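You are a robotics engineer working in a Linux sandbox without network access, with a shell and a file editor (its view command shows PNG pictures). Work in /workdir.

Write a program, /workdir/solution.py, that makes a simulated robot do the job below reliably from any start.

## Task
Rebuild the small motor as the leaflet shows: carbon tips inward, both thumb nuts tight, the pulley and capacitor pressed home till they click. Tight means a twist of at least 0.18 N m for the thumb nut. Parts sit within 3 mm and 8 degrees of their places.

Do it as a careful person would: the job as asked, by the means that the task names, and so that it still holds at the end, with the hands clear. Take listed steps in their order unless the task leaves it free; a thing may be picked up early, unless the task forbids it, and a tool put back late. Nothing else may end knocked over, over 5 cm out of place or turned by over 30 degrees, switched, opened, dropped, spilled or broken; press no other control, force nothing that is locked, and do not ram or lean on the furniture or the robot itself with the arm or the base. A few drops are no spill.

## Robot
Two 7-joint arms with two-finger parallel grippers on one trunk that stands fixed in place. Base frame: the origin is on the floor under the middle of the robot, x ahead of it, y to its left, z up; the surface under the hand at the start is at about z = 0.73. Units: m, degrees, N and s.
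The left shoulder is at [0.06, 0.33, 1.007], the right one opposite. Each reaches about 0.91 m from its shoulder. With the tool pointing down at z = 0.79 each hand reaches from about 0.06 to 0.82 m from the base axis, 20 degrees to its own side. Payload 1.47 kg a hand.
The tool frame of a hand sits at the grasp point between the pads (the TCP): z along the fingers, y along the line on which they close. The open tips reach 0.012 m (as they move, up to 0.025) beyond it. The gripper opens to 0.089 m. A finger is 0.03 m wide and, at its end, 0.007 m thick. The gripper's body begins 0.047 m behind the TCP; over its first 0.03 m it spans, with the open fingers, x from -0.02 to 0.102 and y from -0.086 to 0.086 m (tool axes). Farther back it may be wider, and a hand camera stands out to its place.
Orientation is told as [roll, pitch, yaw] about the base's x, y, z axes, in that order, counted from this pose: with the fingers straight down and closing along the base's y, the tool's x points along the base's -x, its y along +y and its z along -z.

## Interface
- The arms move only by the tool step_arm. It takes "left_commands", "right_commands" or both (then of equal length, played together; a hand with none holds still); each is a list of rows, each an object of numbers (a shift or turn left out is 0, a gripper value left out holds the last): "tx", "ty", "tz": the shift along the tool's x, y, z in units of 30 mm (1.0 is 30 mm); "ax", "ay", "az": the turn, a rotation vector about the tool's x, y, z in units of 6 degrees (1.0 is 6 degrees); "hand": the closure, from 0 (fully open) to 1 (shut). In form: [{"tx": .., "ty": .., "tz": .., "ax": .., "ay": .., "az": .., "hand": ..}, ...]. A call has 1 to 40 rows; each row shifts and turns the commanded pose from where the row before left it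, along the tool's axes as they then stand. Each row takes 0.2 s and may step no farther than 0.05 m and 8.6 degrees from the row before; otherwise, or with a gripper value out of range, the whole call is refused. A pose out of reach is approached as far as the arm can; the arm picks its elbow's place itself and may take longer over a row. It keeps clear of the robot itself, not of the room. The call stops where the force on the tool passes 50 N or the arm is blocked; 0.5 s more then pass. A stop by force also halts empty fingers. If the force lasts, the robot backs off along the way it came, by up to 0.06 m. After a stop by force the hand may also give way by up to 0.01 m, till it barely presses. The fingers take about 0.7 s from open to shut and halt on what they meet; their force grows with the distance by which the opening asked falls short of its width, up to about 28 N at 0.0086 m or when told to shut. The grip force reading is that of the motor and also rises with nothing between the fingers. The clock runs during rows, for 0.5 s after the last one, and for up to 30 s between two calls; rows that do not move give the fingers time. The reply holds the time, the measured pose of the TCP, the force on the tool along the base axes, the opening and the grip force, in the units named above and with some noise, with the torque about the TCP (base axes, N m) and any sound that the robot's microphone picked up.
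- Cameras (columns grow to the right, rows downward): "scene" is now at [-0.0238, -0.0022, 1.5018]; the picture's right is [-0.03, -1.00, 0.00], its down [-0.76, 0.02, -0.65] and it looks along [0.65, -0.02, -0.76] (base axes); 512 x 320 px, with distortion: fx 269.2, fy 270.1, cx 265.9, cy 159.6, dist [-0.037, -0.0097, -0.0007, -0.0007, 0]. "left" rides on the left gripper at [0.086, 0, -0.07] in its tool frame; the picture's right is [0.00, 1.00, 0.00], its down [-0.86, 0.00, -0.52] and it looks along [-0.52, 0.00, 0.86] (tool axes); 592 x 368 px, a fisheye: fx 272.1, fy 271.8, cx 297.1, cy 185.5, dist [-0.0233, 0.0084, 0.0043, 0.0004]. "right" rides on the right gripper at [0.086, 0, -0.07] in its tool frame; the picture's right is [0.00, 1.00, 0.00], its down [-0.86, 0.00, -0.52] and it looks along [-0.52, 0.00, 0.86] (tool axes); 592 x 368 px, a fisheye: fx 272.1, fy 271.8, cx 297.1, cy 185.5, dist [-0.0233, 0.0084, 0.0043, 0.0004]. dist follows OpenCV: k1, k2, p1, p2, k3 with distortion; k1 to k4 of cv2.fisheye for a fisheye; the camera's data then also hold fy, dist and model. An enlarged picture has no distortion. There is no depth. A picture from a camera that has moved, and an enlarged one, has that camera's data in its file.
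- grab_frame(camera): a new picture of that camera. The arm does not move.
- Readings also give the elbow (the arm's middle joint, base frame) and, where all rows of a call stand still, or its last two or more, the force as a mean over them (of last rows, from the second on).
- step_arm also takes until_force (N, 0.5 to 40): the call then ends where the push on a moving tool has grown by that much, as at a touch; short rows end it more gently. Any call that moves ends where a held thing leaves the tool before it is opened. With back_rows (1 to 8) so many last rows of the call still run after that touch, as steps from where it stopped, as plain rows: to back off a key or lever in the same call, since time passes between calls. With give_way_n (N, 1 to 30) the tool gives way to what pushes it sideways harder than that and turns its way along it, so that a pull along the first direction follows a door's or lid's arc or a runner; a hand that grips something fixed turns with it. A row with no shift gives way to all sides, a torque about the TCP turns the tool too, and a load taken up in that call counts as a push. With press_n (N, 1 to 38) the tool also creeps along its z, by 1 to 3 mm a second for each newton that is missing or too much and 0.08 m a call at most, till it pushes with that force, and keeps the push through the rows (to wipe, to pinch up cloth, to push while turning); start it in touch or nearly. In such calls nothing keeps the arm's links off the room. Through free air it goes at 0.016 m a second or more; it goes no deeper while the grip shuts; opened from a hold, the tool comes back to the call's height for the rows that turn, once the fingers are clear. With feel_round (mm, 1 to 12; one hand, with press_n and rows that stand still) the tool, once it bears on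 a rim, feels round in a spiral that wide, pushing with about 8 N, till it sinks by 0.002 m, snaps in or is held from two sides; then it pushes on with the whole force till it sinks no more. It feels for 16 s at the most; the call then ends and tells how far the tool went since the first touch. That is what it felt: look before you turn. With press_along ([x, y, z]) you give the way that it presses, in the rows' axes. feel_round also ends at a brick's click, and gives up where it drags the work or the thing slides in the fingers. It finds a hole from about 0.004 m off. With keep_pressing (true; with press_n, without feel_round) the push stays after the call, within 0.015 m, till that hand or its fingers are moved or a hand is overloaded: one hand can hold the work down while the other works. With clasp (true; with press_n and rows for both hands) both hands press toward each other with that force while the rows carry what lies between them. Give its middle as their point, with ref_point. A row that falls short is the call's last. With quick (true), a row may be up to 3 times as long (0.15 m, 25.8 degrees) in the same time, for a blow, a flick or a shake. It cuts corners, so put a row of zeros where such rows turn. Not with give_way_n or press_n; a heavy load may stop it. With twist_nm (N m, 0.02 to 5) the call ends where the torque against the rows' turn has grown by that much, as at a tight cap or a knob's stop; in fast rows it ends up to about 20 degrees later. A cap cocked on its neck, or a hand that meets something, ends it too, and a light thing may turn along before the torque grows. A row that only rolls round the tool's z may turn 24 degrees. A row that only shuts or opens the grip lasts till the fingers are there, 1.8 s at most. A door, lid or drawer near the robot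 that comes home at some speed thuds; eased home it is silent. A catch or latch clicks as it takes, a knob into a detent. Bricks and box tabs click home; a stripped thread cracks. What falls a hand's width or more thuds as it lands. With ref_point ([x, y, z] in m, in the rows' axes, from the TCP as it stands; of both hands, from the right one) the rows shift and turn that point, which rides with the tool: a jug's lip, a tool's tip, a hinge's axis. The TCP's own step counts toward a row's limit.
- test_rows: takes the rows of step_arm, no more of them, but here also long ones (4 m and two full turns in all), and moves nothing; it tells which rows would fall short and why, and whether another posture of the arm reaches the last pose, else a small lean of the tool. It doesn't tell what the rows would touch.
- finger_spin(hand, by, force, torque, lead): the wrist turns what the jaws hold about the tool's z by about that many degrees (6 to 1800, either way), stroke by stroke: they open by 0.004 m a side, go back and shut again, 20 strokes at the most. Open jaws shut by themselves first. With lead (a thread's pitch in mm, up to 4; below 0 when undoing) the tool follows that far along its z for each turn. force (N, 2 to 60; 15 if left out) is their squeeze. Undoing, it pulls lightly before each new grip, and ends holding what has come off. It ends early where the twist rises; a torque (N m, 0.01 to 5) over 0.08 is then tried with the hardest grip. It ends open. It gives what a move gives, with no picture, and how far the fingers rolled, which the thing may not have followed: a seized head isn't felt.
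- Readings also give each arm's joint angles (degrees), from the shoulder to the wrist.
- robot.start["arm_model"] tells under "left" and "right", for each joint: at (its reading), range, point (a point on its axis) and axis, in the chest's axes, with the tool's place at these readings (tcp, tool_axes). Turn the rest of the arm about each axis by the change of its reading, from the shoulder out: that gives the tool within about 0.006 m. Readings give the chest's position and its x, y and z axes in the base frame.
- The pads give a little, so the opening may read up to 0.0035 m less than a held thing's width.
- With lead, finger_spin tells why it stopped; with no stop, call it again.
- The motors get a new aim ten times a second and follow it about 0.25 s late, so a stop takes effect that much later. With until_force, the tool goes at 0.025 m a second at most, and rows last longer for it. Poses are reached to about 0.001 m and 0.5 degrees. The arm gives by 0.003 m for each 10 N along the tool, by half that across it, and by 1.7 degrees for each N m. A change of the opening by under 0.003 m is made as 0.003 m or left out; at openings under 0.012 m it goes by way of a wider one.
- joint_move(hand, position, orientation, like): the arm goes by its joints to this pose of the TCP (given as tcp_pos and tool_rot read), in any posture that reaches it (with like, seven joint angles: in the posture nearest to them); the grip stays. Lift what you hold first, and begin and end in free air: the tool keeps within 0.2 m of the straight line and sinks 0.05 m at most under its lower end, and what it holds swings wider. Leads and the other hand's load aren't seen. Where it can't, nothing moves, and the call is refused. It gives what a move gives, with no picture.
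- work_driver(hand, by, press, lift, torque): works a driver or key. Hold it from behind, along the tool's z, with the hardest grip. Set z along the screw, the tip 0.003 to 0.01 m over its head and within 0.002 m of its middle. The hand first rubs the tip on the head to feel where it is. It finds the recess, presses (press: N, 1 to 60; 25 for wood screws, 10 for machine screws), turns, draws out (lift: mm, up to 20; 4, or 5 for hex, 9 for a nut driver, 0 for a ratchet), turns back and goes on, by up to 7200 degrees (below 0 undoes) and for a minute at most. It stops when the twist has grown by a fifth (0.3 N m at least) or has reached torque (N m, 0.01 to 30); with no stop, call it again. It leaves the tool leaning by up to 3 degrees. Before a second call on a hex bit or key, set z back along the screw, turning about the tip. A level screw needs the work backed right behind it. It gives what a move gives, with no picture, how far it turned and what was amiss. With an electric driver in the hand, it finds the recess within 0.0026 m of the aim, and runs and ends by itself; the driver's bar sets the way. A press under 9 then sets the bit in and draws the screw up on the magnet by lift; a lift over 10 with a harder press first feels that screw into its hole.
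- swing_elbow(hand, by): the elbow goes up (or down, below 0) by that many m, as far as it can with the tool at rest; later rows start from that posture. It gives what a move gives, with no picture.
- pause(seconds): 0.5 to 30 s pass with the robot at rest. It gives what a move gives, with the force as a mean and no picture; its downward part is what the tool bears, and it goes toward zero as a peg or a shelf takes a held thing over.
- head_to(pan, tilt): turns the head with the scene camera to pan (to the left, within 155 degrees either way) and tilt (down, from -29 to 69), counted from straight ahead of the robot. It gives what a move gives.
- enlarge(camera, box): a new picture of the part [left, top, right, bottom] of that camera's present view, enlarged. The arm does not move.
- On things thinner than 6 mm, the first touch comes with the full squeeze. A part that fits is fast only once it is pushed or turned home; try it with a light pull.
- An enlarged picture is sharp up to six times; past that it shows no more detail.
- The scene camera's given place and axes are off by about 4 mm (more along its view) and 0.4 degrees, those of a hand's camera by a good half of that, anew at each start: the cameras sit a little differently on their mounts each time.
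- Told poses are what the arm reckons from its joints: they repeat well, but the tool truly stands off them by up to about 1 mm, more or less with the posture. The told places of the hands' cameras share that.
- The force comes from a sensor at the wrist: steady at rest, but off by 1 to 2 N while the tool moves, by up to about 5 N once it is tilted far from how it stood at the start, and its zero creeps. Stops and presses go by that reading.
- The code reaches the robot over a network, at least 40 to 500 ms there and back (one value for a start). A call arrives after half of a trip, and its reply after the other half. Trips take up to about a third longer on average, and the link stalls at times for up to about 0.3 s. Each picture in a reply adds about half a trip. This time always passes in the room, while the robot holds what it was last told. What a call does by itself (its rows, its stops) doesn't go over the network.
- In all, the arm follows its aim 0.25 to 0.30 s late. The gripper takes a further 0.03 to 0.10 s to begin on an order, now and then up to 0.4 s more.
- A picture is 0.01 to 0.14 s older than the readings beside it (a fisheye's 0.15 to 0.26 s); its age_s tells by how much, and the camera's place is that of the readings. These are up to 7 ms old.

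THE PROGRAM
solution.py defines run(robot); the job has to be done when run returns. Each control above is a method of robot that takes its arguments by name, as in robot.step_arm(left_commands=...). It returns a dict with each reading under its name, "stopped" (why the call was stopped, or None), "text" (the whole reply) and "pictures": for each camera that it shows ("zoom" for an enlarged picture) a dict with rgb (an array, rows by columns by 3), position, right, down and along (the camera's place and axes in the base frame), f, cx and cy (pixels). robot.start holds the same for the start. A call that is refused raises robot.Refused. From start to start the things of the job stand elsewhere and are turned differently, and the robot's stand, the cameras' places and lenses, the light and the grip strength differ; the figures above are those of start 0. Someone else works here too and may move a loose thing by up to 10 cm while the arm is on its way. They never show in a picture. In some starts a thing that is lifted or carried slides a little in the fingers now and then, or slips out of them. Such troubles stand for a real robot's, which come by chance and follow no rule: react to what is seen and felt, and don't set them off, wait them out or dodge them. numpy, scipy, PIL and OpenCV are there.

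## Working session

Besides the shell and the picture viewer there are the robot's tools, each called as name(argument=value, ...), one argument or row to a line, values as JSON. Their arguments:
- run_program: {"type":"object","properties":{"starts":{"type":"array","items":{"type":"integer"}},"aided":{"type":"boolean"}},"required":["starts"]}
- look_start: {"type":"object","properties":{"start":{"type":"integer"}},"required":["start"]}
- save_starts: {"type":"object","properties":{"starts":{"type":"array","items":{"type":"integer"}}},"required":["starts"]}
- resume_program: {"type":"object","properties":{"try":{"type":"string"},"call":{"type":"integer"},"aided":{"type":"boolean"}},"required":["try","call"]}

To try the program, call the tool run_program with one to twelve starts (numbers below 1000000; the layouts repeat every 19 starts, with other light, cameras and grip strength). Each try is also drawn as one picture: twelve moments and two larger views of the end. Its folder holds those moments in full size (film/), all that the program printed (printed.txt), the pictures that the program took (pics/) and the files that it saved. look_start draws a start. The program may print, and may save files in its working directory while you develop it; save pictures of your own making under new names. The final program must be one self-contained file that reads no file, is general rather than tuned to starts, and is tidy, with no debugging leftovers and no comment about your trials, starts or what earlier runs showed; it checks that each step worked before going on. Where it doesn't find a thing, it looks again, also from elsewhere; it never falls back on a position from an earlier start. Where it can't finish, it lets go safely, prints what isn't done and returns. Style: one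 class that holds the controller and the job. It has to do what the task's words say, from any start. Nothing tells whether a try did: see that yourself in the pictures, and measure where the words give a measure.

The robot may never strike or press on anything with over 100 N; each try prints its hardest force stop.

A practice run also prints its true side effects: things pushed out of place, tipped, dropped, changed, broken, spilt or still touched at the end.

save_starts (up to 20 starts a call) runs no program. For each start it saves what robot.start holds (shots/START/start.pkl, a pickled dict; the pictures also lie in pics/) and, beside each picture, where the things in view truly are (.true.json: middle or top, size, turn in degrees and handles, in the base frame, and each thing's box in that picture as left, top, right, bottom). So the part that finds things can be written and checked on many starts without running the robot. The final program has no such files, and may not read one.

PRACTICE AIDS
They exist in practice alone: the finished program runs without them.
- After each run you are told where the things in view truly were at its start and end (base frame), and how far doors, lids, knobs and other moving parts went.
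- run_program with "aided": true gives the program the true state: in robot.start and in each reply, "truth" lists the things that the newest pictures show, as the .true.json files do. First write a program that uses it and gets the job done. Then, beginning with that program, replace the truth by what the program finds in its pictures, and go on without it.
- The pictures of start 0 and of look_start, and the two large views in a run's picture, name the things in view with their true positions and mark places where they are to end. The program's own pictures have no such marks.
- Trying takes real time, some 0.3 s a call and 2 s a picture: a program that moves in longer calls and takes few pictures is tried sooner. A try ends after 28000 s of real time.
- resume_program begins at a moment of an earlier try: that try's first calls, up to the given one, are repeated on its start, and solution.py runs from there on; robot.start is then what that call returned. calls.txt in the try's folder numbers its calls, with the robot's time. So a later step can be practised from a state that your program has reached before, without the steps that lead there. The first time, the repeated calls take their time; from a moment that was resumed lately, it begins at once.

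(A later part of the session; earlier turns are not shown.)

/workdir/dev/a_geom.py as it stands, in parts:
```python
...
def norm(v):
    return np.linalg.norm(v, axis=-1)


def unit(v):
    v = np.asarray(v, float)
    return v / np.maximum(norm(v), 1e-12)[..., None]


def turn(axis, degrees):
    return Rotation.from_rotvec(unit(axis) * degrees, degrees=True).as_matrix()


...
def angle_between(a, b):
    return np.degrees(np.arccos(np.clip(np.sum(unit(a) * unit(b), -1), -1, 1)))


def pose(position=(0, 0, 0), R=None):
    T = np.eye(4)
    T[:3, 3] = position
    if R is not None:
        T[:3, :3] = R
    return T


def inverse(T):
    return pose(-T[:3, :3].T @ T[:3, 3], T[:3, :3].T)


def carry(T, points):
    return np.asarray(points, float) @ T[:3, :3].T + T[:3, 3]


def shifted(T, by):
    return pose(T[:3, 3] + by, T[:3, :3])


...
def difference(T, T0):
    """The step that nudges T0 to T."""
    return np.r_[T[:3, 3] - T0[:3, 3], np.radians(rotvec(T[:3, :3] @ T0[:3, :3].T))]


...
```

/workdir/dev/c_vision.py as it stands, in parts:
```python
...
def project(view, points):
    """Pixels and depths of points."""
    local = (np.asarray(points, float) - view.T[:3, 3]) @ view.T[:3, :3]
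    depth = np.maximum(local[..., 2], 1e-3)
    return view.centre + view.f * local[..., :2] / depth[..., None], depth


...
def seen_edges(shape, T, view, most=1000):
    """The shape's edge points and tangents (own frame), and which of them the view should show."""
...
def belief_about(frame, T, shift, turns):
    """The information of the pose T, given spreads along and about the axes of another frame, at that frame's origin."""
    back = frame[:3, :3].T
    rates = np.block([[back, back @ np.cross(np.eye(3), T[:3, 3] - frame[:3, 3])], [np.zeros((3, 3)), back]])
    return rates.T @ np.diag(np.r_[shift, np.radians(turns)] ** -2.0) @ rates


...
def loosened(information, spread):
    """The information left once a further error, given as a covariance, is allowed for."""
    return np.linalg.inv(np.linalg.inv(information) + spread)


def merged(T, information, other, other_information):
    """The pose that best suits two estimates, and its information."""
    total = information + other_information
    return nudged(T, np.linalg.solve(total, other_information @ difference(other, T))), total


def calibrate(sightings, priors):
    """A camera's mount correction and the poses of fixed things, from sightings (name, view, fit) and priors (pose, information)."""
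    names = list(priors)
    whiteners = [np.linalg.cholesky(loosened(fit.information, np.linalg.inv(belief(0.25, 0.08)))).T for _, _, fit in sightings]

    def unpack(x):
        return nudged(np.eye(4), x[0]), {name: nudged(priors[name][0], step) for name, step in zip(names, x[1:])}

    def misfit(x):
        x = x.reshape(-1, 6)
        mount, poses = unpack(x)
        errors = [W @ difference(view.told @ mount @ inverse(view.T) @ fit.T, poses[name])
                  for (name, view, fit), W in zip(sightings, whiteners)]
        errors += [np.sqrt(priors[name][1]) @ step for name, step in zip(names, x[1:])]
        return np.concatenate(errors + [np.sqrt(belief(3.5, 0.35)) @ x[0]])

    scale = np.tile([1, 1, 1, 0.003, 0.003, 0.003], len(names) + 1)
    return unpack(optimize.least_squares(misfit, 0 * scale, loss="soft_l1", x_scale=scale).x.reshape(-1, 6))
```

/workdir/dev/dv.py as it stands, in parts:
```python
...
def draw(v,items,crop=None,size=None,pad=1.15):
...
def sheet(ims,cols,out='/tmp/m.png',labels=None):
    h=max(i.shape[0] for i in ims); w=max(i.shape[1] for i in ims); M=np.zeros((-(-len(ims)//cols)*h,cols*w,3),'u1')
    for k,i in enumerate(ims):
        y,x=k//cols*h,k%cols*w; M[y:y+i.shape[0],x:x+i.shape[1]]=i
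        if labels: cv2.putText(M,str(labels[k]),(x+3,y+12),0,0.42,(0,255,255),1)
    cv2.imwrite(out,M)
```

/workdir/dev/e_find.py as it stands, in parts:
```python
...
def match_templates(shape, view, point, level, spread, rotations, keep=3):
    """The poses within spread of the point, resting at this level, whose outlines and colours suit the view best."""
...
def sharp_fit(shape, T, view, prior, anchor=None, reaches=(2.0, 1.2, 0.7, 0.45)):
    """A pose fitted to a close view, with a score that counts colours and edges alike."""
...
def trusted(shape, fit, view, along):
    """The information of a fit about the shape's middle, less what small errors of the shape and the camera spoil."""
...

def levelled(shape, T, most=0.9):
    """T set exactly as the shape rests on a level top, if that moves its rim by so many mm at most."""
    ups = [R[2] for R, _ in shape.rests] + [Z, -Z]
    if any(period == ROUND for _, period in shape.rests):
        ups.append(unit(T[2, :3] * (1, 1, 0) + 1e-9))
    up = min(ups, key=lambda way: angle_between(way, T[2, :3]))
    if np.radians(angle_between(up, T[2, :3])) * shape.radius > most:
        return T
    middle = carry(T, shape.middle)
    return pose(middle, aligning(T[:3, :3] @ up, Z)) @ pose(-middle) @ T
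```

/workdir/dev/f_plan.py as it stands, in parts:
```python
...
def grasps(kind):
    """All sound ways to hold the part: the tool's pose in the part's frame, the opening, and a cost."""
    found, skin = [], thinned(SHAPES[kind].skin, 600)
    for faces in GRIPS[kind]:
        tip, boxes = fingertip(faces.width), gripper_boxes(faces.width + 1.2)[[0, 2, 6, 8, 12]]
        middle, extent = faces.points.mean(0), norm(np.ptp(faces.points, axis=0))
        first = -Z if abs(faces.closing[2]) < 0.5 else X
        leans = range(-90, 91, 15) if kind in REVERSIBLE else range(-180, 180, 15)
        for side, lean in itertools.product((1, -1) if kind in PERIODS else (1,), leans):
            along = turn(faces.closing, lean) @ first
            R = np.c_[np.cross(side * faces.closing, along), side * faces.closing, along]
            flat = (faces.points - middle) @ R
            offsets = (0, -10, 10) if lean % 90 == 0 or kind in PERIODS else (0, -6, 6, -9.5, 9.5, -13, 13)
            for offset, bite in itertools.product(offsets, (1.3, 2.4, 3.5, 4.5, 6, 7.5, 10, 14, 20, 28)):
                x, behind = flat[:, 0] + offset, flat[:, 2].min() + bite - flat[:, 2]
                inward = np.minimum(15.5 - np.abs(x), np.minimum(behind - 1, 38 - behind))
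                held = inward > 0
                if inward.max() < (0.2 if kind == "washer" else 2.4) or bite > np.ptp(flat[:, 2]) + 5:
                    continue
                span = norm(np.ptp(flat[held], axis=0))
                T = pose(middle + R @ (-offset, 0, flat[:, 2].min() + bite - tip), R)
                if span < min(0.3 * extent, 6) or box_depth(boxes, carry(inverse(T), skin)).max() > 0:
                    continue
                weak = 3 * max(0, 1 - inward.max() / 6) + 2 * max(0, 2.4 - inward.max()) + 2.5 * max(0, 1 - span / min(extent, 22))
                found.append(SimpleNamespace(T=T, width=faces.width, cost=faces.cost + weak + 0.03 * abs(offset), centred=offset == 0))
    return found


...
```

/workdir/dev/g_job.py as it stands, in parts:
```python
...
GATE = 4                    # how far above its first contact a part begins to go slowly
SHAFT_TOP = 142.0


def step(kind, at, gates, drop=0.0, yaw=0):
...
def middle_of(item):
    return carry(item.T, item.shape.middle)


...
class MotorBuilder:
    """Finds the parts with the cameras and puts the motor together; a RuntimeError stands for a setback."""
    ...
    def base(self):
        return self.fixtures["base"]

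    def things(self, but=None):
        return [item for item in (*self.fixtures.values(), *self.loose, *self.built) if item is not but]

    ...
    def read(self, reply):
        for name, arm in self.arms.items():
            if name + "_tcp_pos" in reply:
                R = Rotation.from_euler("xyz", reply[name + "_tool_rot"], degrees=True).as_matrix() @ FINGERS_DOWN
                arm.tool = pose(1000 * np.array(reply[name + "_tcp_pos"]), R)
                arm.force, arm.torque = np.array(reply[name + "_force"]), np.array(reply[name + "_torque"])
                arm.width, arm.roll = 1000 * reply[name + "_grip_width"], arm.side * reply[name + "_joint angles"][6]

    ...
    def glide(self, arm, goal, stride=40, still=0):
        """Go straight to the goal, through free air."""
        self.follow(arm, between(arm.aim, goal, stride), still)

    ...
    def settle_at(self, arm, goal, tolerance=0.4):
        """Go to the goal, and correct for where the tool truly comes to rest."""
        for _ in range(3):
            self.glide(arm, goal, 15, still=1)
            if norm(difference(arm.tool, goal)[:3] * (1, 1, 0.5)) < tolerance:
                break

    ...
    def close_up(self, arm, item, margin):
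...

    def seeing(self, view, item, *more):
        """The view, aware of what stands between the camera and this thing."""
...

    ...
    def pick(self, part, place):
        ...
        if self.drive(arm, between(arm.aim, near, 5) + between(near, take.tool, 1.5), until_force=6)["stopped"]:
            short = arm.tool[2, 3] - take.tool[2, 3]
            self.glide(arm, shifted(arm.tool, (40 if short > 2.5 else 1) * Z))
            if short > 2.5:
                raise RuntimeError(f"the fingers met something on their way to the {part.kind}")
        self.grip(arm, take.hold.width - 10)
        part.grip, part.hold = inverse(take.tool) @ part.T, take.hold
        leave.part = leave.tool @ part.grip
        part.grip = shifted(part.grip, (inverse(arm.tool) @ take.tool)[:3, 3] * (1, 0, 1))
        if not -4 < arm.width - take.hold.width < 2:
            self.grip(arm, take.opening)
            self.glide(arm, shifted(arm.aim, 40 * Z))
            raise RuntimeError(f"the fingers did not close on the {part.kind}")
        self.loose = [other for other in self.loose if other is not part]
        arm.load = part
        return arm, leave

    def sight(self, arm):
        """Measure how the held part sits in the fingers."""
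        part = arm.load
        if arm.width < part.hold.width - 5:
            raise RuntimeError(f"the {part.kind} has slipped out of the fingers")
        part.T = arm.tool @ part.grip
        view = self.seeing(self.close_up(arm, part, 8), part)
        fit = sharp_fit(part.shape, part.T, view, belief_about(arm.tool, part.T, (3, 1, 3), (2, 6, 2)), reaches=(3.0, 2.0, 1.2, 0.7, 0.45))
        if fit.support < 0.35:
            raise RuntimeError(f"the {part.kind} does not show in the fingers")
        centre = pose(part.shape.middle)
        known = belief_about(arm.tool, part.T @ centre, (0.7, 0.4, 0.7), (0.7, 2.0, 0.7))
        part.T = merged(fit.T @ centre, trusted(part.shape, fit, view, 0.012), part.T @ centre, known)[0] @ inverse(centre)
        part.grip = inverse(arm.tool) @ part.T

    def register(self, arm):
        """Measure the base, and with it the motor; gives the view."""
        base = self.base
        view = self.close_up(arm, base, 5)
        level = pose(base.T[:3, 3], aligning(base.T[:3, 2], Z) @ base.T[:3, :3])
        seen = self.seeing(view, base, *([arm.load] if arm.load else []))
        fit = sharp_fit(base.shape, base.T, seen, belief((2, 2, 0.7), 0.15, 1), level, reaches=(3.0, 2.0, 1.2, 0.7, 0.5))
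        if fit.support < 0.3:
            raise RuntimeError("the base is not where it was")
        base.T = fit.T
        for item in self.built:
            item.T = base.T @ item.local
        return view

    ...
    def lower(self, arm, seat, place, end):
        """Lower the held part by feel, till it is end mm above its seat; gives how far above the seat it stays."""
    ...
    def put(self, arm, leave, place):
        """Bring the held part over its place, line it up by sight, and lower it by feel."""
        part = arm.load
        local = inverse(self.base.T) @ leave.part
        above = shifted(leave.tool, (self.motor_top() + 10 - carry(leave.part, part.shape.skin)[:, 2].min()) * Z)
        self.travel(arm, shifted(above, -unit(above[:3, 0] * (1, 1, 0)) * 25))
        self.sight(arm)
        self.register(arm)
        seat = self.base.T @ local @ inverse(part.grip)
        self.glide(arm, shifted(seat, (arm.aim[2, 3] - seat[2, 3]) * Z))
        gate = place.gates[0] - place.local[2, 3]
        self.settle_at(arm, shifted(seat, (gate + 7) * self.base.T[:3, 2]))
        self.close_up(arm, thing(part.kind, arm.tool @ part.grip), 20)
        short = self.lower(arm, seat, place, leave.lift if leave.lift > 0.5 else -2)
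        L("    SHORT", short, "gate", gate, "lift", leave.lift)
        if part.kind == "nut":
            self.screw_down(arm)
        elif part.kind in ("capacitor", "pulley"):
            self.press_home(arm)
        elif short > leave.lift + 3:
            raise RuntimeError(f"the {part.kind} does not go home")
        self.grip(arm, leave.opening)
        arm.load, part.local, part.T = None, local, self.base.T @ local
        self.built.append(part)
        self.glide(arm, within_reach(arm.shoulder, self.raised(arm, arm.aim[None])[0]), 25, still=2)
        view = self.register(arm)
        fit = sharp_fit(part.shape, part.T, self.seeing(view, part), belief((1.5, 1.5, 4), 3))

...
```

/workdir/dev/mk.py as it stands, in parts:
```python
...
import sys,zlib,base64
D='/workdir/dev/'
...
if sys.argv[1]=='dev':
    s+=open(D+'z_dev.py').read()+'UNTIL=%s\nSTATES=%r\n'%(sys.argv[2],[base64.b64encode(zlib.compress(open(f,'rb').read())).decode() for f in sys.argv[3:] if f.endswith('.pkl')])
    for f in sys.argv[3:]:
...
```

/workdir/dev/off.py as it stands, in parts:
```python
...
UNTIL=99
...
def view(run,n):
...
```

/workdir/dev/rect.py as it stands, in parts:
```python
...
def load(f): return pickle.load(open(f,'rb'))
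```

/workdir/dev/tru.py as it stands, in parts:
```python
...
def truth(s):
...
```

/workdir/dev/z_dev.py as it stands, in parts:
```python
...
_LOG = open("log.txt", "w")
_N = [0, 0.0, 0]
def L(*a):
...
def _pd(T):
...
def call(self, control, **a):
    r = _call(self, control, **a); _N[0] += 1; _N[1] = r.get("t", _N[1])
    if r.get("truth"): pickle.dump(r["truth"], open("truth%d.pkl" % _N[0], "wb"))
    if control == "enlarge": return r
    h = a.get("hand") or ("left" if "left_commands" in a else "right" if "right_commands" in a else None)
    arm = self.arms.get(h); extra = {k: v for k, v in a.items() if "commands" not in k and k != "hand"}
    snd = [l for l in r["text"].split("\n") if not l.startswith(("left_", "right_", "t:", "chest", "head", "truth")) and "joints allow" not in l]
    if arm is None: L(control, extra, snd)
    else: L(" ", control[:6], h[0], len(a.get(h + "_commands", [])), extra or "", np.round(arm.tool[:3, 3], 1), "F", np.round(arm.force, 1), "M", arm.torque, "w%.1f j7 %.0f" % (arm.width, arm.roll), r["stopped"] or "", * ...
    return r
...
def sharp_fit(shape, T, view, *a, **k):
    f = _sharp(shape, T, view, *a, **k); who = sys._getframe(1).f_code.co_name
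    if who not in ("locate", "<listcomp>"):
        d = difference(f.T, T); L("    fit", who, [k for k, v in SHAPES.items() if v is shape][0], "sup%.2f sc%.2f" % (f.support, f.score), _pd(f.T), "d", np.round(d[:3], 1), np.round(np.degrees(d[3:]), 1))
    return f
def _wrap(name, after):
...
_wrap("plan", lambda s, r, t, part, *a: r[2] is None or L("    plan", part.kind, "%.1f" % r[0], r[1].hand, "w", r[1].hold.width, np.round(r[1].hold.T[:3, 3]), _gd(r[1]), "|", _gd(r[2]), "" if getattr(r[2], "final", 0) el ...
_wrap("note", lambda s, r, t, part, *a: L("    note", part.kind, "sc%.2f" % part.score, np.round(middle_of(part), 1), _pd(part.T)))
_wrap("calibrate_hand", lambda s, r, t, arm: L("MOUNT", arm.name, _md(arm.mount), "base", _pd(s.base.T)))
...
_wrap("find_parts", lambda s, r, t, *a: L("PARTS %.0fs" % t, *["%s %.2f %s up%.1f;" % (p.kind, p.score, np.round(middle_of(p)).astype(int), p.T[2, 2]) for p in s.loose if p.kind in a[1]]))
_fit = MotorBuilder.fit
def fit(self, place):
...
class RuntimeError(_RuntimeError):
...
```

```bash
cd /workdir; cat runs/015_start0/log.txt | head -70 | cut -c1-220; cat > dev/show.py <<'E'
# show.py RUN N[:kind] ... : views with the believed poses drawn in
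exec(open('/workdir/dev/off.py').read())
run=sys.argv[1]; ims=[]; lab=[]
for a in sys.argv[2:]:
    n=int(a.rstrip('r')); v,b=view(run,n); items=[]
    if not a.endswith('r'):
        for arm in b.arms.values():
            if arm.load: arm.load.T=arm.tool@arm.load.grip
        its=[*b.things(),*[arm.load for arm in b.arms.values() if arm.load]]
        im=(255*(v.rgb/255)**0.8).astype('u1')[:,:,::-1].copy()
        for it in its:
            if it.kind in('leaflet','left board','right board'): continue
            vv=b.seeing(v,it,*its[len(b.things()):]) if hasattr(v,'fingers') else v
            p,t,s=seen_edges(it.shape,it.T,vv)
            for q in project(v,carry(it.T,p[s]))[0]: cv2.circle(im,(int(q[0]*16),int(q[1]*16)),12,(255,0,255),-1,cv2.LINE_AA,4)
    else: im=draw(v,[])
    ims.append(im); lab.append('%d %s'%(n,v.who))
sheet(ims,min(3,len(ims)),labels=lab)
E
```

```text
[31 0] ==== STEP 0 bearing call 31
[31 0]     plan bearing 7.0 right w 30 [ 8.  0. 31.] yaw-103 lean45 roll0 c0.7 l0.0 | yaw-180 lean45 roll0 c2.6 l2.7 
[31 0]     plan bearing 6.9 left w 30 [ 8.  0. 31.] yaw-240 lean42 roll-1 c0.6 l0.0 | yaw-180 lean45 roll0 c2.6 l2.7 
[31 0]     plan bearing 7.0 right w 30 [ 8.  0. 31.] yaw-103 lean45 roll0 c0.7 l0.0 | yaw-180 lean45 roll0 c2.6 l2.7 
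[32 102]   step_a r 26  [303.4 114.7 920. ] F [ 0.   0.  -0.1] M [-0.01 -0.01 -0.01] w88.8 j7 47 
[33 102]   view right [407. 132. 517. 242.] inspect
[33 102]     note bearing sc1.11 [515.4 108.7 736.7] [515.4 108.7 732.2] z[-0.  0.  1.] yaw-4.0
[33 102]     plan bearing 7.0 right w 30 [ 8.  0. 31.] yaw-109 lean45 roll0 c0.7 l0.0 | yaw-180 lean45 roll0 c2.6 l2.7 
[34 106]   step_a r 13  [512.8 100.9 797.9] F [ 0.5  0.5 -0.4] M [-0.04  0.05  0.03] w39.2 j7 123 
[35 106]   view right [247. 205. 349. 307.] close_up
[35 106]     fit follow_up bearing sup1.00 sc1.43 [516.8 109.  728. ] z[-0.002 -0.008  1.   ] yaw-4.0 d [-0.2  0.2 -4.2] [ 0.5 -0.1 -0. ]
[35 106]     fit follow_up bearing sup1.00 sc1.43 [516.7 109.  728.2] z[ 0.005 -0.007  1.   ] yaw-4.0 d [ 1.3  0.3 -4.1] [ 0.4  0.3 -0. ]
[35 106]     note bearing sc1.43 [516.7 108.9 734.4] [516.7 108.9 729.9] z[ 0. -0.  1.] yaw-4.0
[35 106]     plan bearing 7.0 right w 30 [ 8.  0. 31.] yaw-109 lean45 roll-0 c0.7 l0.0 | yaw-180 lean45 roll0 c2.6 l2.7 
[36 108]   step_a r 2  [514.4 101.2 798.1] F [ 0.5  0.5 -0.2] M [-0.03  0.03  0.01] w39.2 j7 122 
[37 111]   step_a r 9 {'until_force': 6} [514.3 101.7 760.4] F [ 0.1  0.2 -0.1] M [-0.02  0.01  0.  ] w39.2 j7 129 
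[38 112]   step_a r 1  [514.2 101.6 760.4] F [0.  0.2 0. ] M [-0.02  0.    0.  ] w29.6 j7 129 
[39 118]   step_a r 23  [571.9  -0.3 909. ] F [ 0.  -0.5 -0.5] M [ 0.05 -0.03  0.04] w29.6 j7 -21 
[40 118]   view right [244. 204. 352. 312.] close_up
[40 118]     fit sight bearing sup0.99 sc1.28 [578.6   0.1 877. ] z[0.044 0.003 0.999] yaw-74.8 d [-0.9  0.6 -1.5] [0.1 2.2 0.3]
[41 118]   view right [213. 147. 380. 315.] close_up
[41 118]     fit register base sup0.88 sc1.05 [604.5  -0.  743.3] z[ 0.001 -0.     1.   ] yaw-90.0 d [ 0.3 -0.1 -0.6] [ 0.  -0.1  0.1]
[42 119]   step_a r 1  [597.2  -0.1 908.2] F [-0.2 -0.4 -0.5] M [ 0.04 -0.06  0.03] w29.6 j7 -20 
[43 122]   step_a r 10  [597.1  -0.2 785. ] F [ 0.3 -0.5 -0.4] M [0.06 0.02 0.05] w29.6 j7 -22 
[44 122]   view right [220. 180. 376. 336.] close_up
[45 124]   step_a r 6 {'until_force': 6} [596.7   0.2 777.4] F [ 0.  -0.6 -0.1] M [ 0.08 -0.01  0.06] w29.6 j7 -23 
[45 124]      off [-0.1  0.6  0.7] [0.1 0.1 0.2]
[45 124]     SHORT 3.43 gate 4.0 lift 2.7
[46 126]   step_a r 1  [596.6   0.2 777.4] F [-0.1 -0.5  0. ] M [ 0.06 -0.01  0.05] w34.8 j7 -23 
[46 126]      off [-0.2  0.6  0.7] [0.1 0.1 0.2]
[47 128]   step_a r 9  [596.6  -0.3 930.9] F [ 0.  -0.3 -0.2] M [ 0.04 -0.04  0.02] w34.8 j7 -18 
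[48 128]   view right [218. 180. 372. 334.] close_up
[48 128]     fit register base sup0.77 sc0.98 [604.4   0.2 743.1] z[0. 0. 1.] yaw-90.1 d [-0.1  0.2 -0.1] [-0.  -0.1 -0.1]
[48 128]     fit put bearing sup0.97 sc1.43 [604.6   0.4 743.7] z[0.005 0.009 1.   ] yaw-75.1 d [0.3 0.3 0.5] [-0.5  0.3  0. ]
[48 128] ==== STEP 1 plate call 48
[48 128]     plan plate 4.4 left w 22 [ 0. 41. 28.] yaw-180 lean-14 roll0 c0.3 l0.0 | yaw-0 lean-15 roll-0 c1.0 l0.0 
[48 128]     plan plate 4.4 left w 22 [ 0. 41. 28.] yaw-180 lean-14 roll0 c0.3 l0.0 | yaw-0 lean-15 roll-0 c1.0 l0.0 
[49 136]   step_a r 19  [ 328.7 -579.5 1009. ] F [ 0.2 -0.3  0.2] M [0.06 0.02 0.  ] w34.8 j7 10 
[49 136]      off [-1.3  0.5 -1. ] [ 0.1  0.  -0.2]
[50 139]   step_a l 13  [510.7 534.5 918.1] F [-0.5  0.  -0.4] M [ 0.   -0.08  0.  ] w88.8 j7 -61 
[50 139]      off [ 0.5  0.1 -2.5] [-0.2 -0.1 -0.2]
[51 139]   view left [378. 103. 544. 269.] inspect
[51 139]     note plate sc1.18 [540.6 317.4 747.5] [540.6 317.4 743.1] z[-0.  0.  1.] yaw-90.1
[51 139]     plan plate 2.3 left w 22 [ 0. 41. 26.] yaw-180 lean-15 roll0 c0.3 l0.0 | yaw-0 lean-15 roll-0 c1.2 l0.0 
[52 147]   step_a l 17  [581.6 317.2 802.5] F [-0.5 -0.1  0. ] M [ 0.02 -0.07  0.01] w30.8 j7 5 
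[52 147]      off [ 0.2 -0.1 -1.4] [-0.1  0.  -0. ]
[53 147]   view left [197. 111. 401. 315.] close_up
[53 147]     fit follow_up plate sup0.94 sc0.89 [541.  320.  746.1] z[-0.002  0.003  1.   ] yaw-90.1 d [6.7 0.8 3.1] [-0.2 -0.1  0. ]
[53 147]     fit follow_up plate sup0.30 sc0.38 [538.4 317.4 741. ] z[-0.022  0.004  1.   ] yaw-90.1 d [-2.2  0.  -2.1] [-0.2 -1.3 -0. ]
[53 147]     note plate sc0.89 [540.8 320.  750.5] [540.8 320.  746. ] z[-0.  0.  1.] yaw-90.1
[53 147]     plan plate 2.3 left w 22 [ 0. 41. 26.] yaw-180 lean-15 roll0 c0.3 l0.0 | yaw-0 lean-15 roll-0 c1.2 l0.0 
[54 149]   step_a l 2  [581.5 320.5 802.6] F [-0.1 -0.1  0.2] M [ 0.02 -0.02  0.  ] w30.8 j7 4 
[55 152]   step_a l 8 {'until_force': 6} [581.5 319.5 771.7] F [0.1 0.1 0.6] M [-0.01 -0.01  0.01] w30.8 j7 5 
[56 153]   step_a l 1  [581.5 319.9 771.8] F [0.4 0.2 0.6] M [0.   0.04 0.  ] w22.0 j7 5 
[57 160]   step_a l 33  [589.8  -0.9 902.7] F [-0.1 -0.1 -0.3] M [0.01 0.   0.  ] w22.0 j7 -125 
[57 160]      off [ 1.2 -1.1 -0.4] [-0.1 -0.  -0. ]
[58 160]   view left [193. 154. 407. 368.] close_up
[58 160]     fit sight plate sup0.39 sc0.67 [631.8  -1.  876.5] z[0.005 0.023 1.   ] yaw90.0 d [ 1.2  0.  -0.4] [-1.2  0.3  0.2]
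[59 160]   view left [196.  25. 413. 242.] close_up
[59 160]     fit register base sup0.74 sc1.03 [605.7  -0.3 743.2] z[0.001 0.    1.   ] yaw-90.2 d [ 1.3 -0.4  0. ] [-0.   0.  -0.1]
[60 163]   step_a l 1  [564.9  -0.1 902.3] F [-0.3 -0.2 -0.3] M [ 0.03 -0.03  0.  ] w22.0 j7 -123 
[61 164]   step_a l 2  [564.9  -0.4 899.9] F [-0.8 -0.3 -0.1] M [ 0.05 -0.09  0.01] w22.0 j7 -123 
[62 164]   view left [175. 117. 426. 368.] close_up
[63 167]   step_a l 32 {'until_force': 6} [564.1  -0.4 889.6] F [-0.2  0.1 -0.2] M [-0.01 -0.01  0.  ] w22.0 j7 -122 stopped in row 10 (left hand): the force on the tool changed by as much as was asked; the commanded pos
[63 167]      off [ -0.6  -0.  106.9] [-0.  -0.4 -0.1]
[63 167]     SHORT 104.93 gate 108.6 lift 0.0
[63 167] !!!! SETBACK the plate does not go home
[63 167] Traceback (most recent call last):
  File "solution.py", line 1729, in run
    else: b.run()
```

```bash
cd /workdir && export OMP_NUM_THREADS=1 && python dev/show.py 015_start0 44 48 58 59 62 62r && grep -a "stopped in" runs/015_start0/log.txt | cut -c150-500; ls runs/015_start0 runs/015_start0/film
```

```text
he force on the tool changed by as much as was asked; the commanded pose now lies on the row's line, as far along as the tool got stopped in row 10 (left hand): the force on the tool changed by as much as was asked; the commanded pose now lies on the row's line, as far along as the tool got
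runs/015_start0:
calls.txt
film
film.png
log.txt
pics
printed.txt
solution.py
state00.pkl
state01.pkl
state_end.pkl
truth32.pkl
truth33.pkl
truth34.pkl
truth35.pkl
truth36.pkl
truth37.pkl
truth38.pkl
truth39.pkl
truth40.pkl
truth41.pkl
truth42.pkl
truth43.pkl
truth44.pkl
truth45.pkl
truth46.pkl
truth47.pkl
truth48.pkl
truth49.pkl
truth50.pkl
truth51.pkl
truth52.pkl
truth53.pkl
truth54.pkl
truth55.pkl
truth56.pkl
truth57.pkl
truth58.pkl
truth59.pkl
truth60.pkl
truth61.pkl
truth62.pkl
truth63.pkl
v033.pkl
v035.pkl
v040.pkl
v041.pkl
v044.pkl
v048.pkl
v051.pkl
v053.pkl
v058.pkl
v059.pkl
v062.pkl

runs/015_start0/film:
00_94s.png
01_102s.png
02_102s.png
03_108s.png
04_118s.png
05_125s.png
06_125s.png
07_136s.png
08_147s.png
09_160s.png
10_160s.png
11_167s.png
```

View /tmp/m.png

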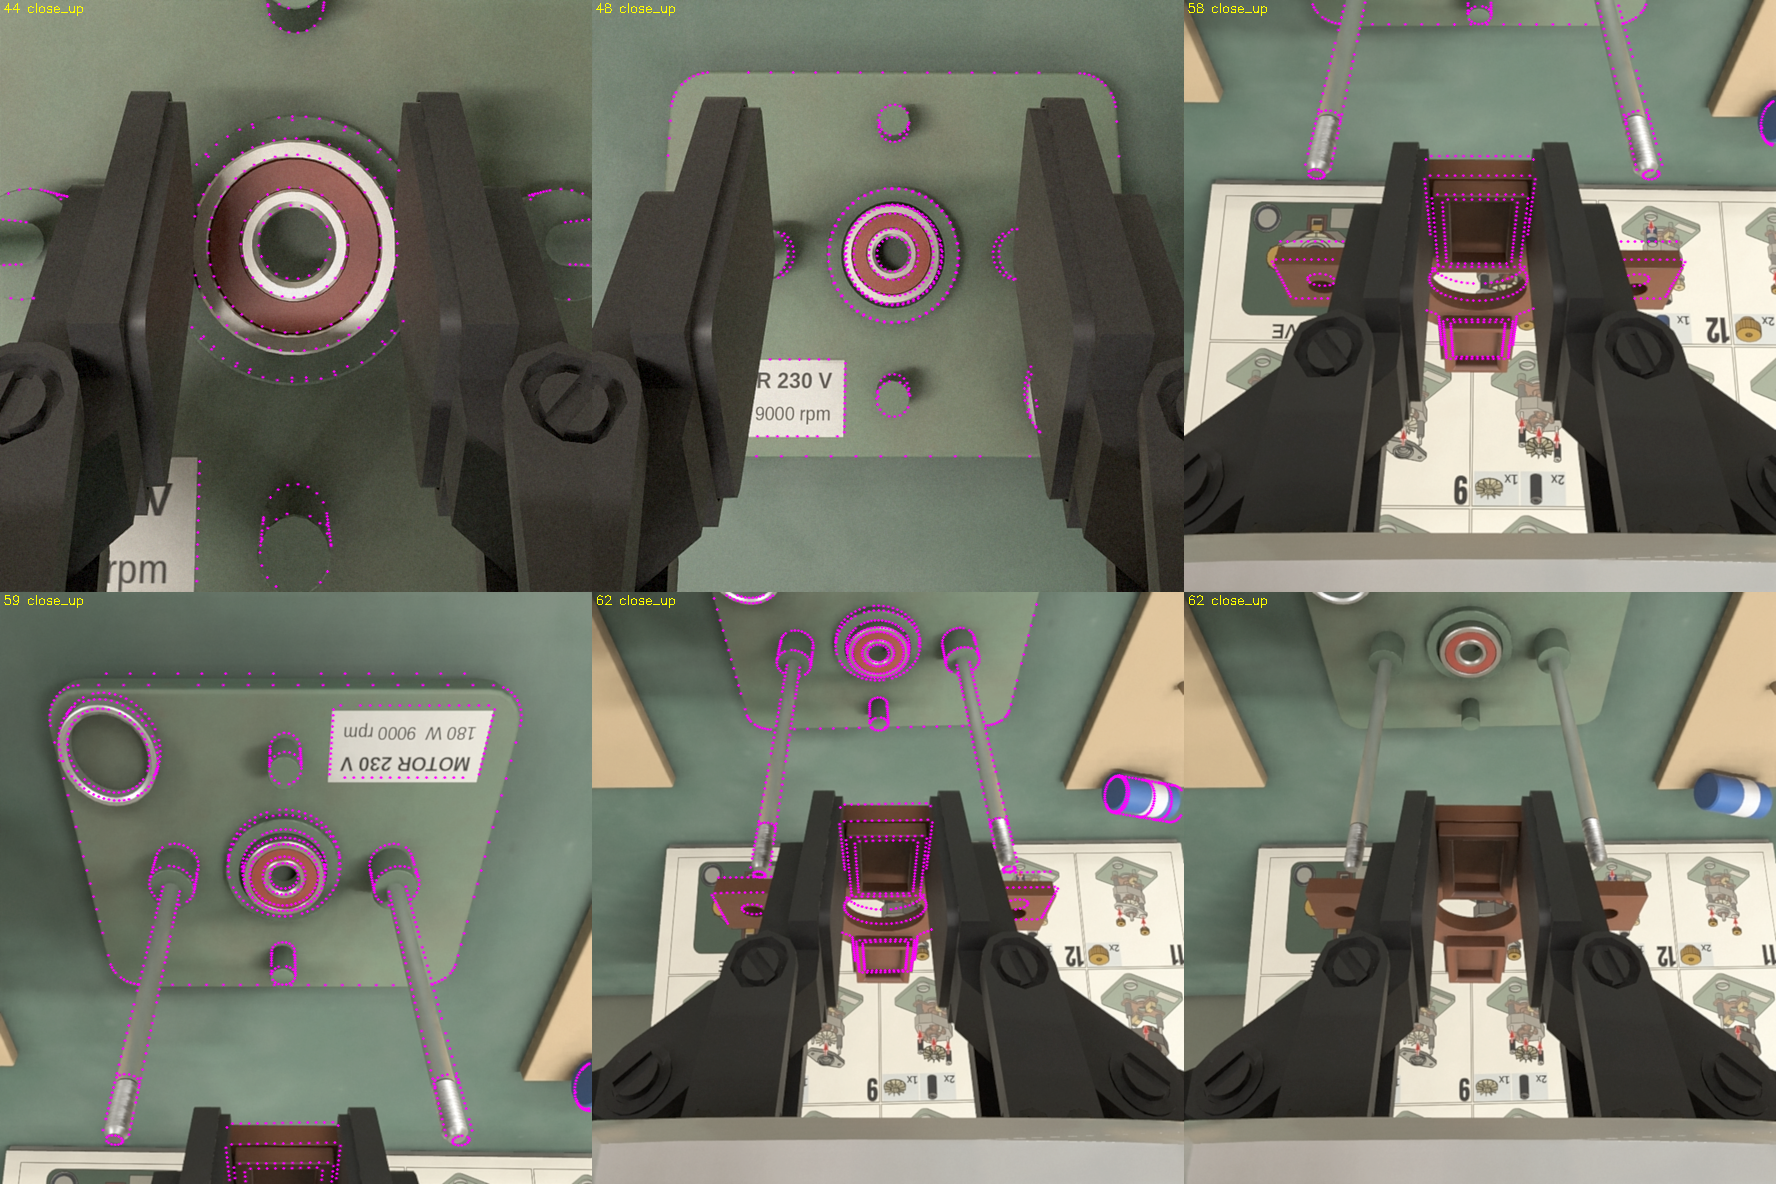

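```bash
cd /workdir && export OMP_NUM_THREADS=1 && cat > dev/tt.py <<'E'
# tt.py RUN NAME n0 n1 : truth of a part over calls
import pickle,sys,os
run,name=sys.argv[1:3]; last=None
for n in range(int(sys.argv[3]),int(sys.argv[4])+1):
    f='/workdir/runs/%s/truth%d.pkl'%(run,n)
    if not os.path.exists(f): continue
    r=[(t.get('centre'),t.get('yaw'),t.get('tilt'),t.get('foot_top_z')) for t in pickle.load(open(f,'rb')) if name in t['name']]
    if r!=last: print(n,r)
    last=r
E
python dev/tt.py 015_start0 plate 53 63; python -c "
import pickle
print([t['name'] for t in pickle.load(open('runs/015_start0/truth62.pkl','rb'))])"
```

```text
53 [([0.54, 0.32, 0.751], -90.0, 0, [0.747, 0.756])]
56 [([0.539, 0.32, 0.752], -90.0, 3, [0.745, 0.759])]
57 [([0.632, -0.001, 0.883], 90.0, 3, [0.876, 0.89])]
60 [([0.608, 0.0, 0.883], 89.0, 3, [0.875, 0.891])]
61 [([0.607, 0.0, 0.881], 89.0, 3, [0.872, 0.889])]
63 [([0.607, 0.0, 0.871], 89.0, 4, [0.863, 0.88])]
['ball bearing', 'ball bearing', 'brush plate', 'brush holder', 'brush holder', 'spacer sleeve', 'spacer sleeve', 'spacer sleeve', 'spacer sleeve', 'small stator', 'wound rotor', 'cooling fan', 'bearing bracket', 'washer', 'washer', 'thumb nut']
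```

```bash
cd /workdir/dev && export OMP_NUM_THREADS=1 && python - <<'E'
s=open('f_plan.py').read()
s=s.replace('''                found.append(SimpleNamespace(T=T, width=faces.width, cost=faces.cost + weak + 0.03 * abs(offset), centred=offset == 0))''','''                found.append(SimpleNamespace(T=T, width=faces.width, cost=faces.cost + weak + 0.03 * abs(offset), centred=offset == 0,
                                             pivot=faces.points[held].mean(0)))''')
open('f_plan.py','w').write(s)
s=open('e_find.py').read()
s=s.replace('''def levelled(shape''','''def fit_held(shape, T, view, pinch):
    """The best fit of a part that may have swung or slid between the pads; pinch is their frame, with y across them."""
    swung = lambda angle: pinch @ pose(R=turn(Y, angle)) @ inverse(pinch) @ T
    refine = lambda start: sharp_fit(shape, start, view, belief_about(pinch, start, (3, 1, 3), (1.5, 5, 1.5)), reaches=(2.5, 2, 1.2, 0.7, 0.45))
    merit = lambda fit: fit.score + fit.support
    best = max((refine(swung(angle)) for angle in (0, -4, 4)), key=merit)
    if best.support < 0.7:
        rotations = [swung(angle)[:3, :3] for angle in range(-36, 37, 4)]
        starts = match_templates(shape, view, carry(T, shape.middle), carry(T, shape.skin)[:, 2].min(), 0.3 * shape.radius + 6, rotations)
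        best = max([best] + [refine(start) for start in starts], key=merit)
    return best


def levelled(shape''')
open('e_find.py','w').write(s)
s=open('c_vision.py').read()
s=s.replace('''def calibrate(sightings''','''def surprise(T, information, other, other_information):
    """By how many spreads two estimates differ."""
    step = difference(other, T)
    return np.sqrt(step @ loosened(information, np.linalg.inv(other_information)) @ step)


def calibrate(sightings''')
open('c_vision.py','w').write(s)
s=open('g_job.py').read()
s=s.replace('''        part.grip = shifted(part.grip, (inverse(arm.tool) @ take.tool)[:3, 3] * (1, 0, 1))
''','''        part.grip = part.taken = shifted(part.grip, (inverse(arm.tool) @ take.tool)[:3, 3] * (1, 0, 1))
        up = unit(arm.tool[2, :3] * (1, 0, 1))
        part.pinch = pose(carry(inverse(take.hold.T), take.hold.pivot), np.c_[np.cross(Y, up), Y, up])
''')
a=s.index('        part.T = arm.tool @ part.grip\n        view = self.seeing(self.close_up(arm, part, 8)'); b=s.index('    def register(')
s=s[:a]+'''        part.T, pinch, centre = arm.tool @ part.grip, arm.tool @ part.pinch, pose(part.shape.middle)
        view = self.seeing(self.close_up(arm, part, 8), part)
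        fit = fit_held(part.shape, part.T, view, pinch)
        if fit.support < 0.35:
            raise RuntimeError(f"the {part.kind} does not show in the fingers")
        seen, taken = (fit.T @ centre, trusted(part.shape, fit, view, 0.012)), arm.tool @ part.taken @ centre
        known = belief_about(pinch, taken, (1.5, 0.5, 0.6), (0.7, 4, 0.7))
        if surprise(*seen, taken, known) > 3.5:
            known = belief_about(pinch, taken, (8, 0.5, 8), (1.5, 20, 1.5))
        part.T = merged(*seen, taken, known)[0] @ inverse(centre)
        part.grip = inverse(arm.tool) @ part.T

'''+s[b:]
a=s.index('        self.sight(arm)\n        self.register(arm)\n        seat ='); b=s.index('        if part.kind == "nut":\n            self.screw')
s=s[:a]+'''        self.register(arm)
        gate = place.gates[0] - place.local[2, 3]
        for attempt, (ahead, aside) in enumerate(PROBES):
            self.sight(arm)
            seat = self.base.T @ local @ inverse(part.grip)
            across = unit(seat[:3, 1] * (1, 1, 0))
            seat = shifted(seat, ahead * np.cross(across, Z) + aside * across)
            if not attempt:
                self.glide(arm, shifted(seat, (arm.aim[2, 3] - seat[2, 3]) * Z))
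            self.settle_at(arm, shifted(seat, (gate + 6) * self.base.T[:3, 2]))
            short = self.lower(arm, seat, place, leave.lift if leave.lift > 0.5 else -2)
            L("    SHORT", short, "gate", gate, "lift", leave.lift, "probe", ahead, aside)
            if short < max(leave.lift + 1.5, min(2.5, gate - 2)) or part.kind in ("nut", "capacitor", "pulley"):
                break
            self.glide(arm, shifted(arm.aim, (gate + 6 - short) * Z), 5, still=1)
'''+s[b:]
s=s.replace('SHAFT_TOP = 142.0\n','''SHAFT_TOP = 142.0
PROBES = ((0, 0), (0, 0), (1.1, 0), (-1.1, 0), (0, 0.9), (0, -0.9), (2.1, 0), (-2.1, 0))   # where to try a part that balks
''')
open('g_job.py','w').write(s)
s=open('z_dev.py').read()
s=s.replace('''if who not in ("locate", "<listcomp>"):''','''if who not in ("locate", "<listcomp>", "<lambda>", "follow_up"):''')
s=s.replace('''_fit = MotorBuilder.fit''','''_TR = [[]]
_NM = {'ball bearing':'bearing','brush plate':'plate','brush holder':'holder','spacer sleeve':'sleeve','small stator':'stator','wound rotor':'rotor','cooling fan':'fan','bearing bracket':'bracket','thumb nut':'nut'}
def _tr(part):
    c = [t for t in _TR[0] if _NM.get(t["name"], t["name"]) == part.kind and "centre" in t]
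    if not c: return ""
    t = min(c, key=lambda t: norm(1000 * np.array(t["centre"]) - middle_of(part)))
    return "ERR%s tilt %.1f/%s" % (np.round(middle_of(part) - 1000 * np.array(t["centre"]), 1), angle_between(part.T[:3, 2], Z), t.get("tilt"))
def _sight(s, r, t, arm):
    p = arm.load; c = pose(p.shape.middle); d = difference(p.grip @ c, p.taken @ c); L("    sight", p.kind, np.round(d[:3], 1), np.round(np.degrees(d[3:]), 1), _tr(p))
_wrap("sight", _sight)
_held = fit_held
def fit_held(*a):
    f = _held(*a); L("    held sup%.2f sc%.2f" % (f.support, f.score)); return f
_fit = MotorBuilder.fit''')
s=s.replace('''np.round(middle_of(part), 1), _pd(part.T)))''','''np.round(middle_of(part), 1), "z%s" % np.round(part.T[:3, 2], 2), _tr(part)))''')
s=s.replace('''if r.get("truth"): pickle.dump(r["truth"], open("truth%d.pkl" % _N[0], "wb"))''','''if r.get("truth"): _TR[0] = r["truth"]; pickle.dump((_N[0], r["truth"]), _TF); _TF.flush()''')
s=s.replace('_N = [0, 0.0, 0]','_N = [0, 0.0, 0]; _TF = open("truth.pkl", "wb")')
s=s.replace('''r["stopped"] or "", *[l for l in snd if l.strip() and l.strip() != "stopped: " + str(r["stopped"])])''','''*[l.replace("the force on the tool changed by as much as was asked; the commanded pose now lies on the row's line, as far along as the tool got", "FORCE") for l in snd if l.strip()])''')
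open('z_dev.py','w').write(s)
open('tt.py','w').write('''# tt.py RUN NAME n0 n1 : truth of a part over calls
import pickle,sys,os
run,name=sys.argv[1:3]; last=None; f=open('/workdir/runs/%s/truth.pkl'%run,'rb')
while True:
    try: n,T=pickle.load(f)
    except EOFError: break
    if not int(sys.argv[3])<=n<=int(sys.argv[4]): continue
    r=[([round(1000*x) for x in t.get('centre',())],t.get('yaw'),t.get('tilt'),[round(1000*x) for x in t.get('foot_top_z',())]) for t in T if name in t['name']]
    if r!=last: print(n,r)
    last=r
''')
E
cd /workdir && python dev/mk.py dev 19 runs/015_start0/state01.pkl
```

```text
1780 lines
```

resume_program(
  try="015_start0",
  call=48,
  aided=true,
)

```text
start 0: the program ran to its end; ended at 310 s after 76 calls; force stops 0; side effects: none; picture: runs/016_start0/film.png
truly, at the start (base frame, m): ball bearing middle [0.518, 0.108, 0.734], turned -177.0 degrees; ball bearing middle [0.519, -0.193, 0.745], turned -19.0 degrees; brush plate middle [0.54, 0.32, 0.751], turned -90.0 degrees; brush holder middle [0.453, 0.243, 0.747], turned -115.0 degrees; brush holder middle [0.617, 0.294, 0.747], turned -164.0 degrees; spacer sleeve middle [0.653, 0.414, 0.736], turned 0.0 degrees; spacer sleeve middle [0.469, 0.279, 0.754], turned 172.0 degrees; spacer sleeve middle [0.475, -0.157, 0.754], turned -131.0 degrees; spacer sleeve middle [0.561, -0.147, 0.754], turned -105.0 degrees; small stator middle [0.721, 0.29, 0.762], turned -169.0 degrees; wound rotor middle [0.739, -0.289, 0.8], turned -25.0 degrees; cooling fan middle [0.664, -0.344, 0.748], turned -91.0 degrees; bearing bracket middle [0.563, -0.304, 0.753], turned 91.0 degrees; washer middle [0.529, -0.241, 0.748], turned -91.0 degrees; washer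 middle [0.528, -0.291, 0.748], turned -91.0 degrees; thumb nut middle [0.469, -0.231, 0.747], turned 105.0 degrees
truly, at the end (base frame, m): ball bearing middle [0.605, 0.0, 0.748], turned 110.0 degrees; ball bearing middle [0.519, -0.193, 0.745], turned -19.0 degrees; brush plate middle [0.605, 0.0, 0.764], turned 90.0 degrees; brush holder middle [0.632, 0.0, 0.773], turned -90.0 degrees; brush holder middle [0.578, 0.0, 0.773], turned 90.0 degrees; spacer sleeve middle [0.653, 0.414, 0.736], turned 0.0 degrees; spacer sleeve middle [0.469, 0.279, 0.754], turned 172.0 degrees; spacer sleeve middle [0.475, -0.157, 0.754], turned -131.0 degrees; spacer sleeve middle [0.605, 0.04, 0.78], turned -89.0 degrees; small stator middle [0.721, 0.29, 0.762], turned -169.0 degrees; wound rotor middle [0.739, -0.289, 0.8], turned -25.0 degrees; cooling fan middle [0.664, -0.344, 0.748], turned -91.0 degrees; bearing bracket middle [0.563, -0.304, 0.753], turned 91.0 degrees; washer middle [0.529, -0.241, 0.748], turned -91.0 degrees; thumb nut middle [0.469, -0.231, 0.747], turned 105.0 degrees; thumb nut middle [0.482, -0.29, 0.747], turned -91.0 degrees
[124] the right hand does not get where it should
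^^^^
  File "solution.py", line 1759, in fit
    return _fit(self, place)
  File "solution.py", line 1661, in fit
    arm, leave = self.pick(part, place)
                 ~~~~~~~~~^^^^^^^^^^^^^
  File "solution.py", line 1531, in pick
    self.travel(arm, hover)
    ~~~~~~~~~~~^^^^^^^^^^^^
  File "solution.py", line 1313, in travel
    self.follow(arm, poses[1:], still)
    ~~~~~~~~~~~^^^^^^^^^^^^^^^^^^^^^^^
  File "solution.py", line 1267, in follow
    raise RuntimeError(f"the {arm.name} hand does not get where it should")
<run_path>.RuntimeError: the right hand does not get where it should

built 5 t 310.3 calls 124 cpu 31
```

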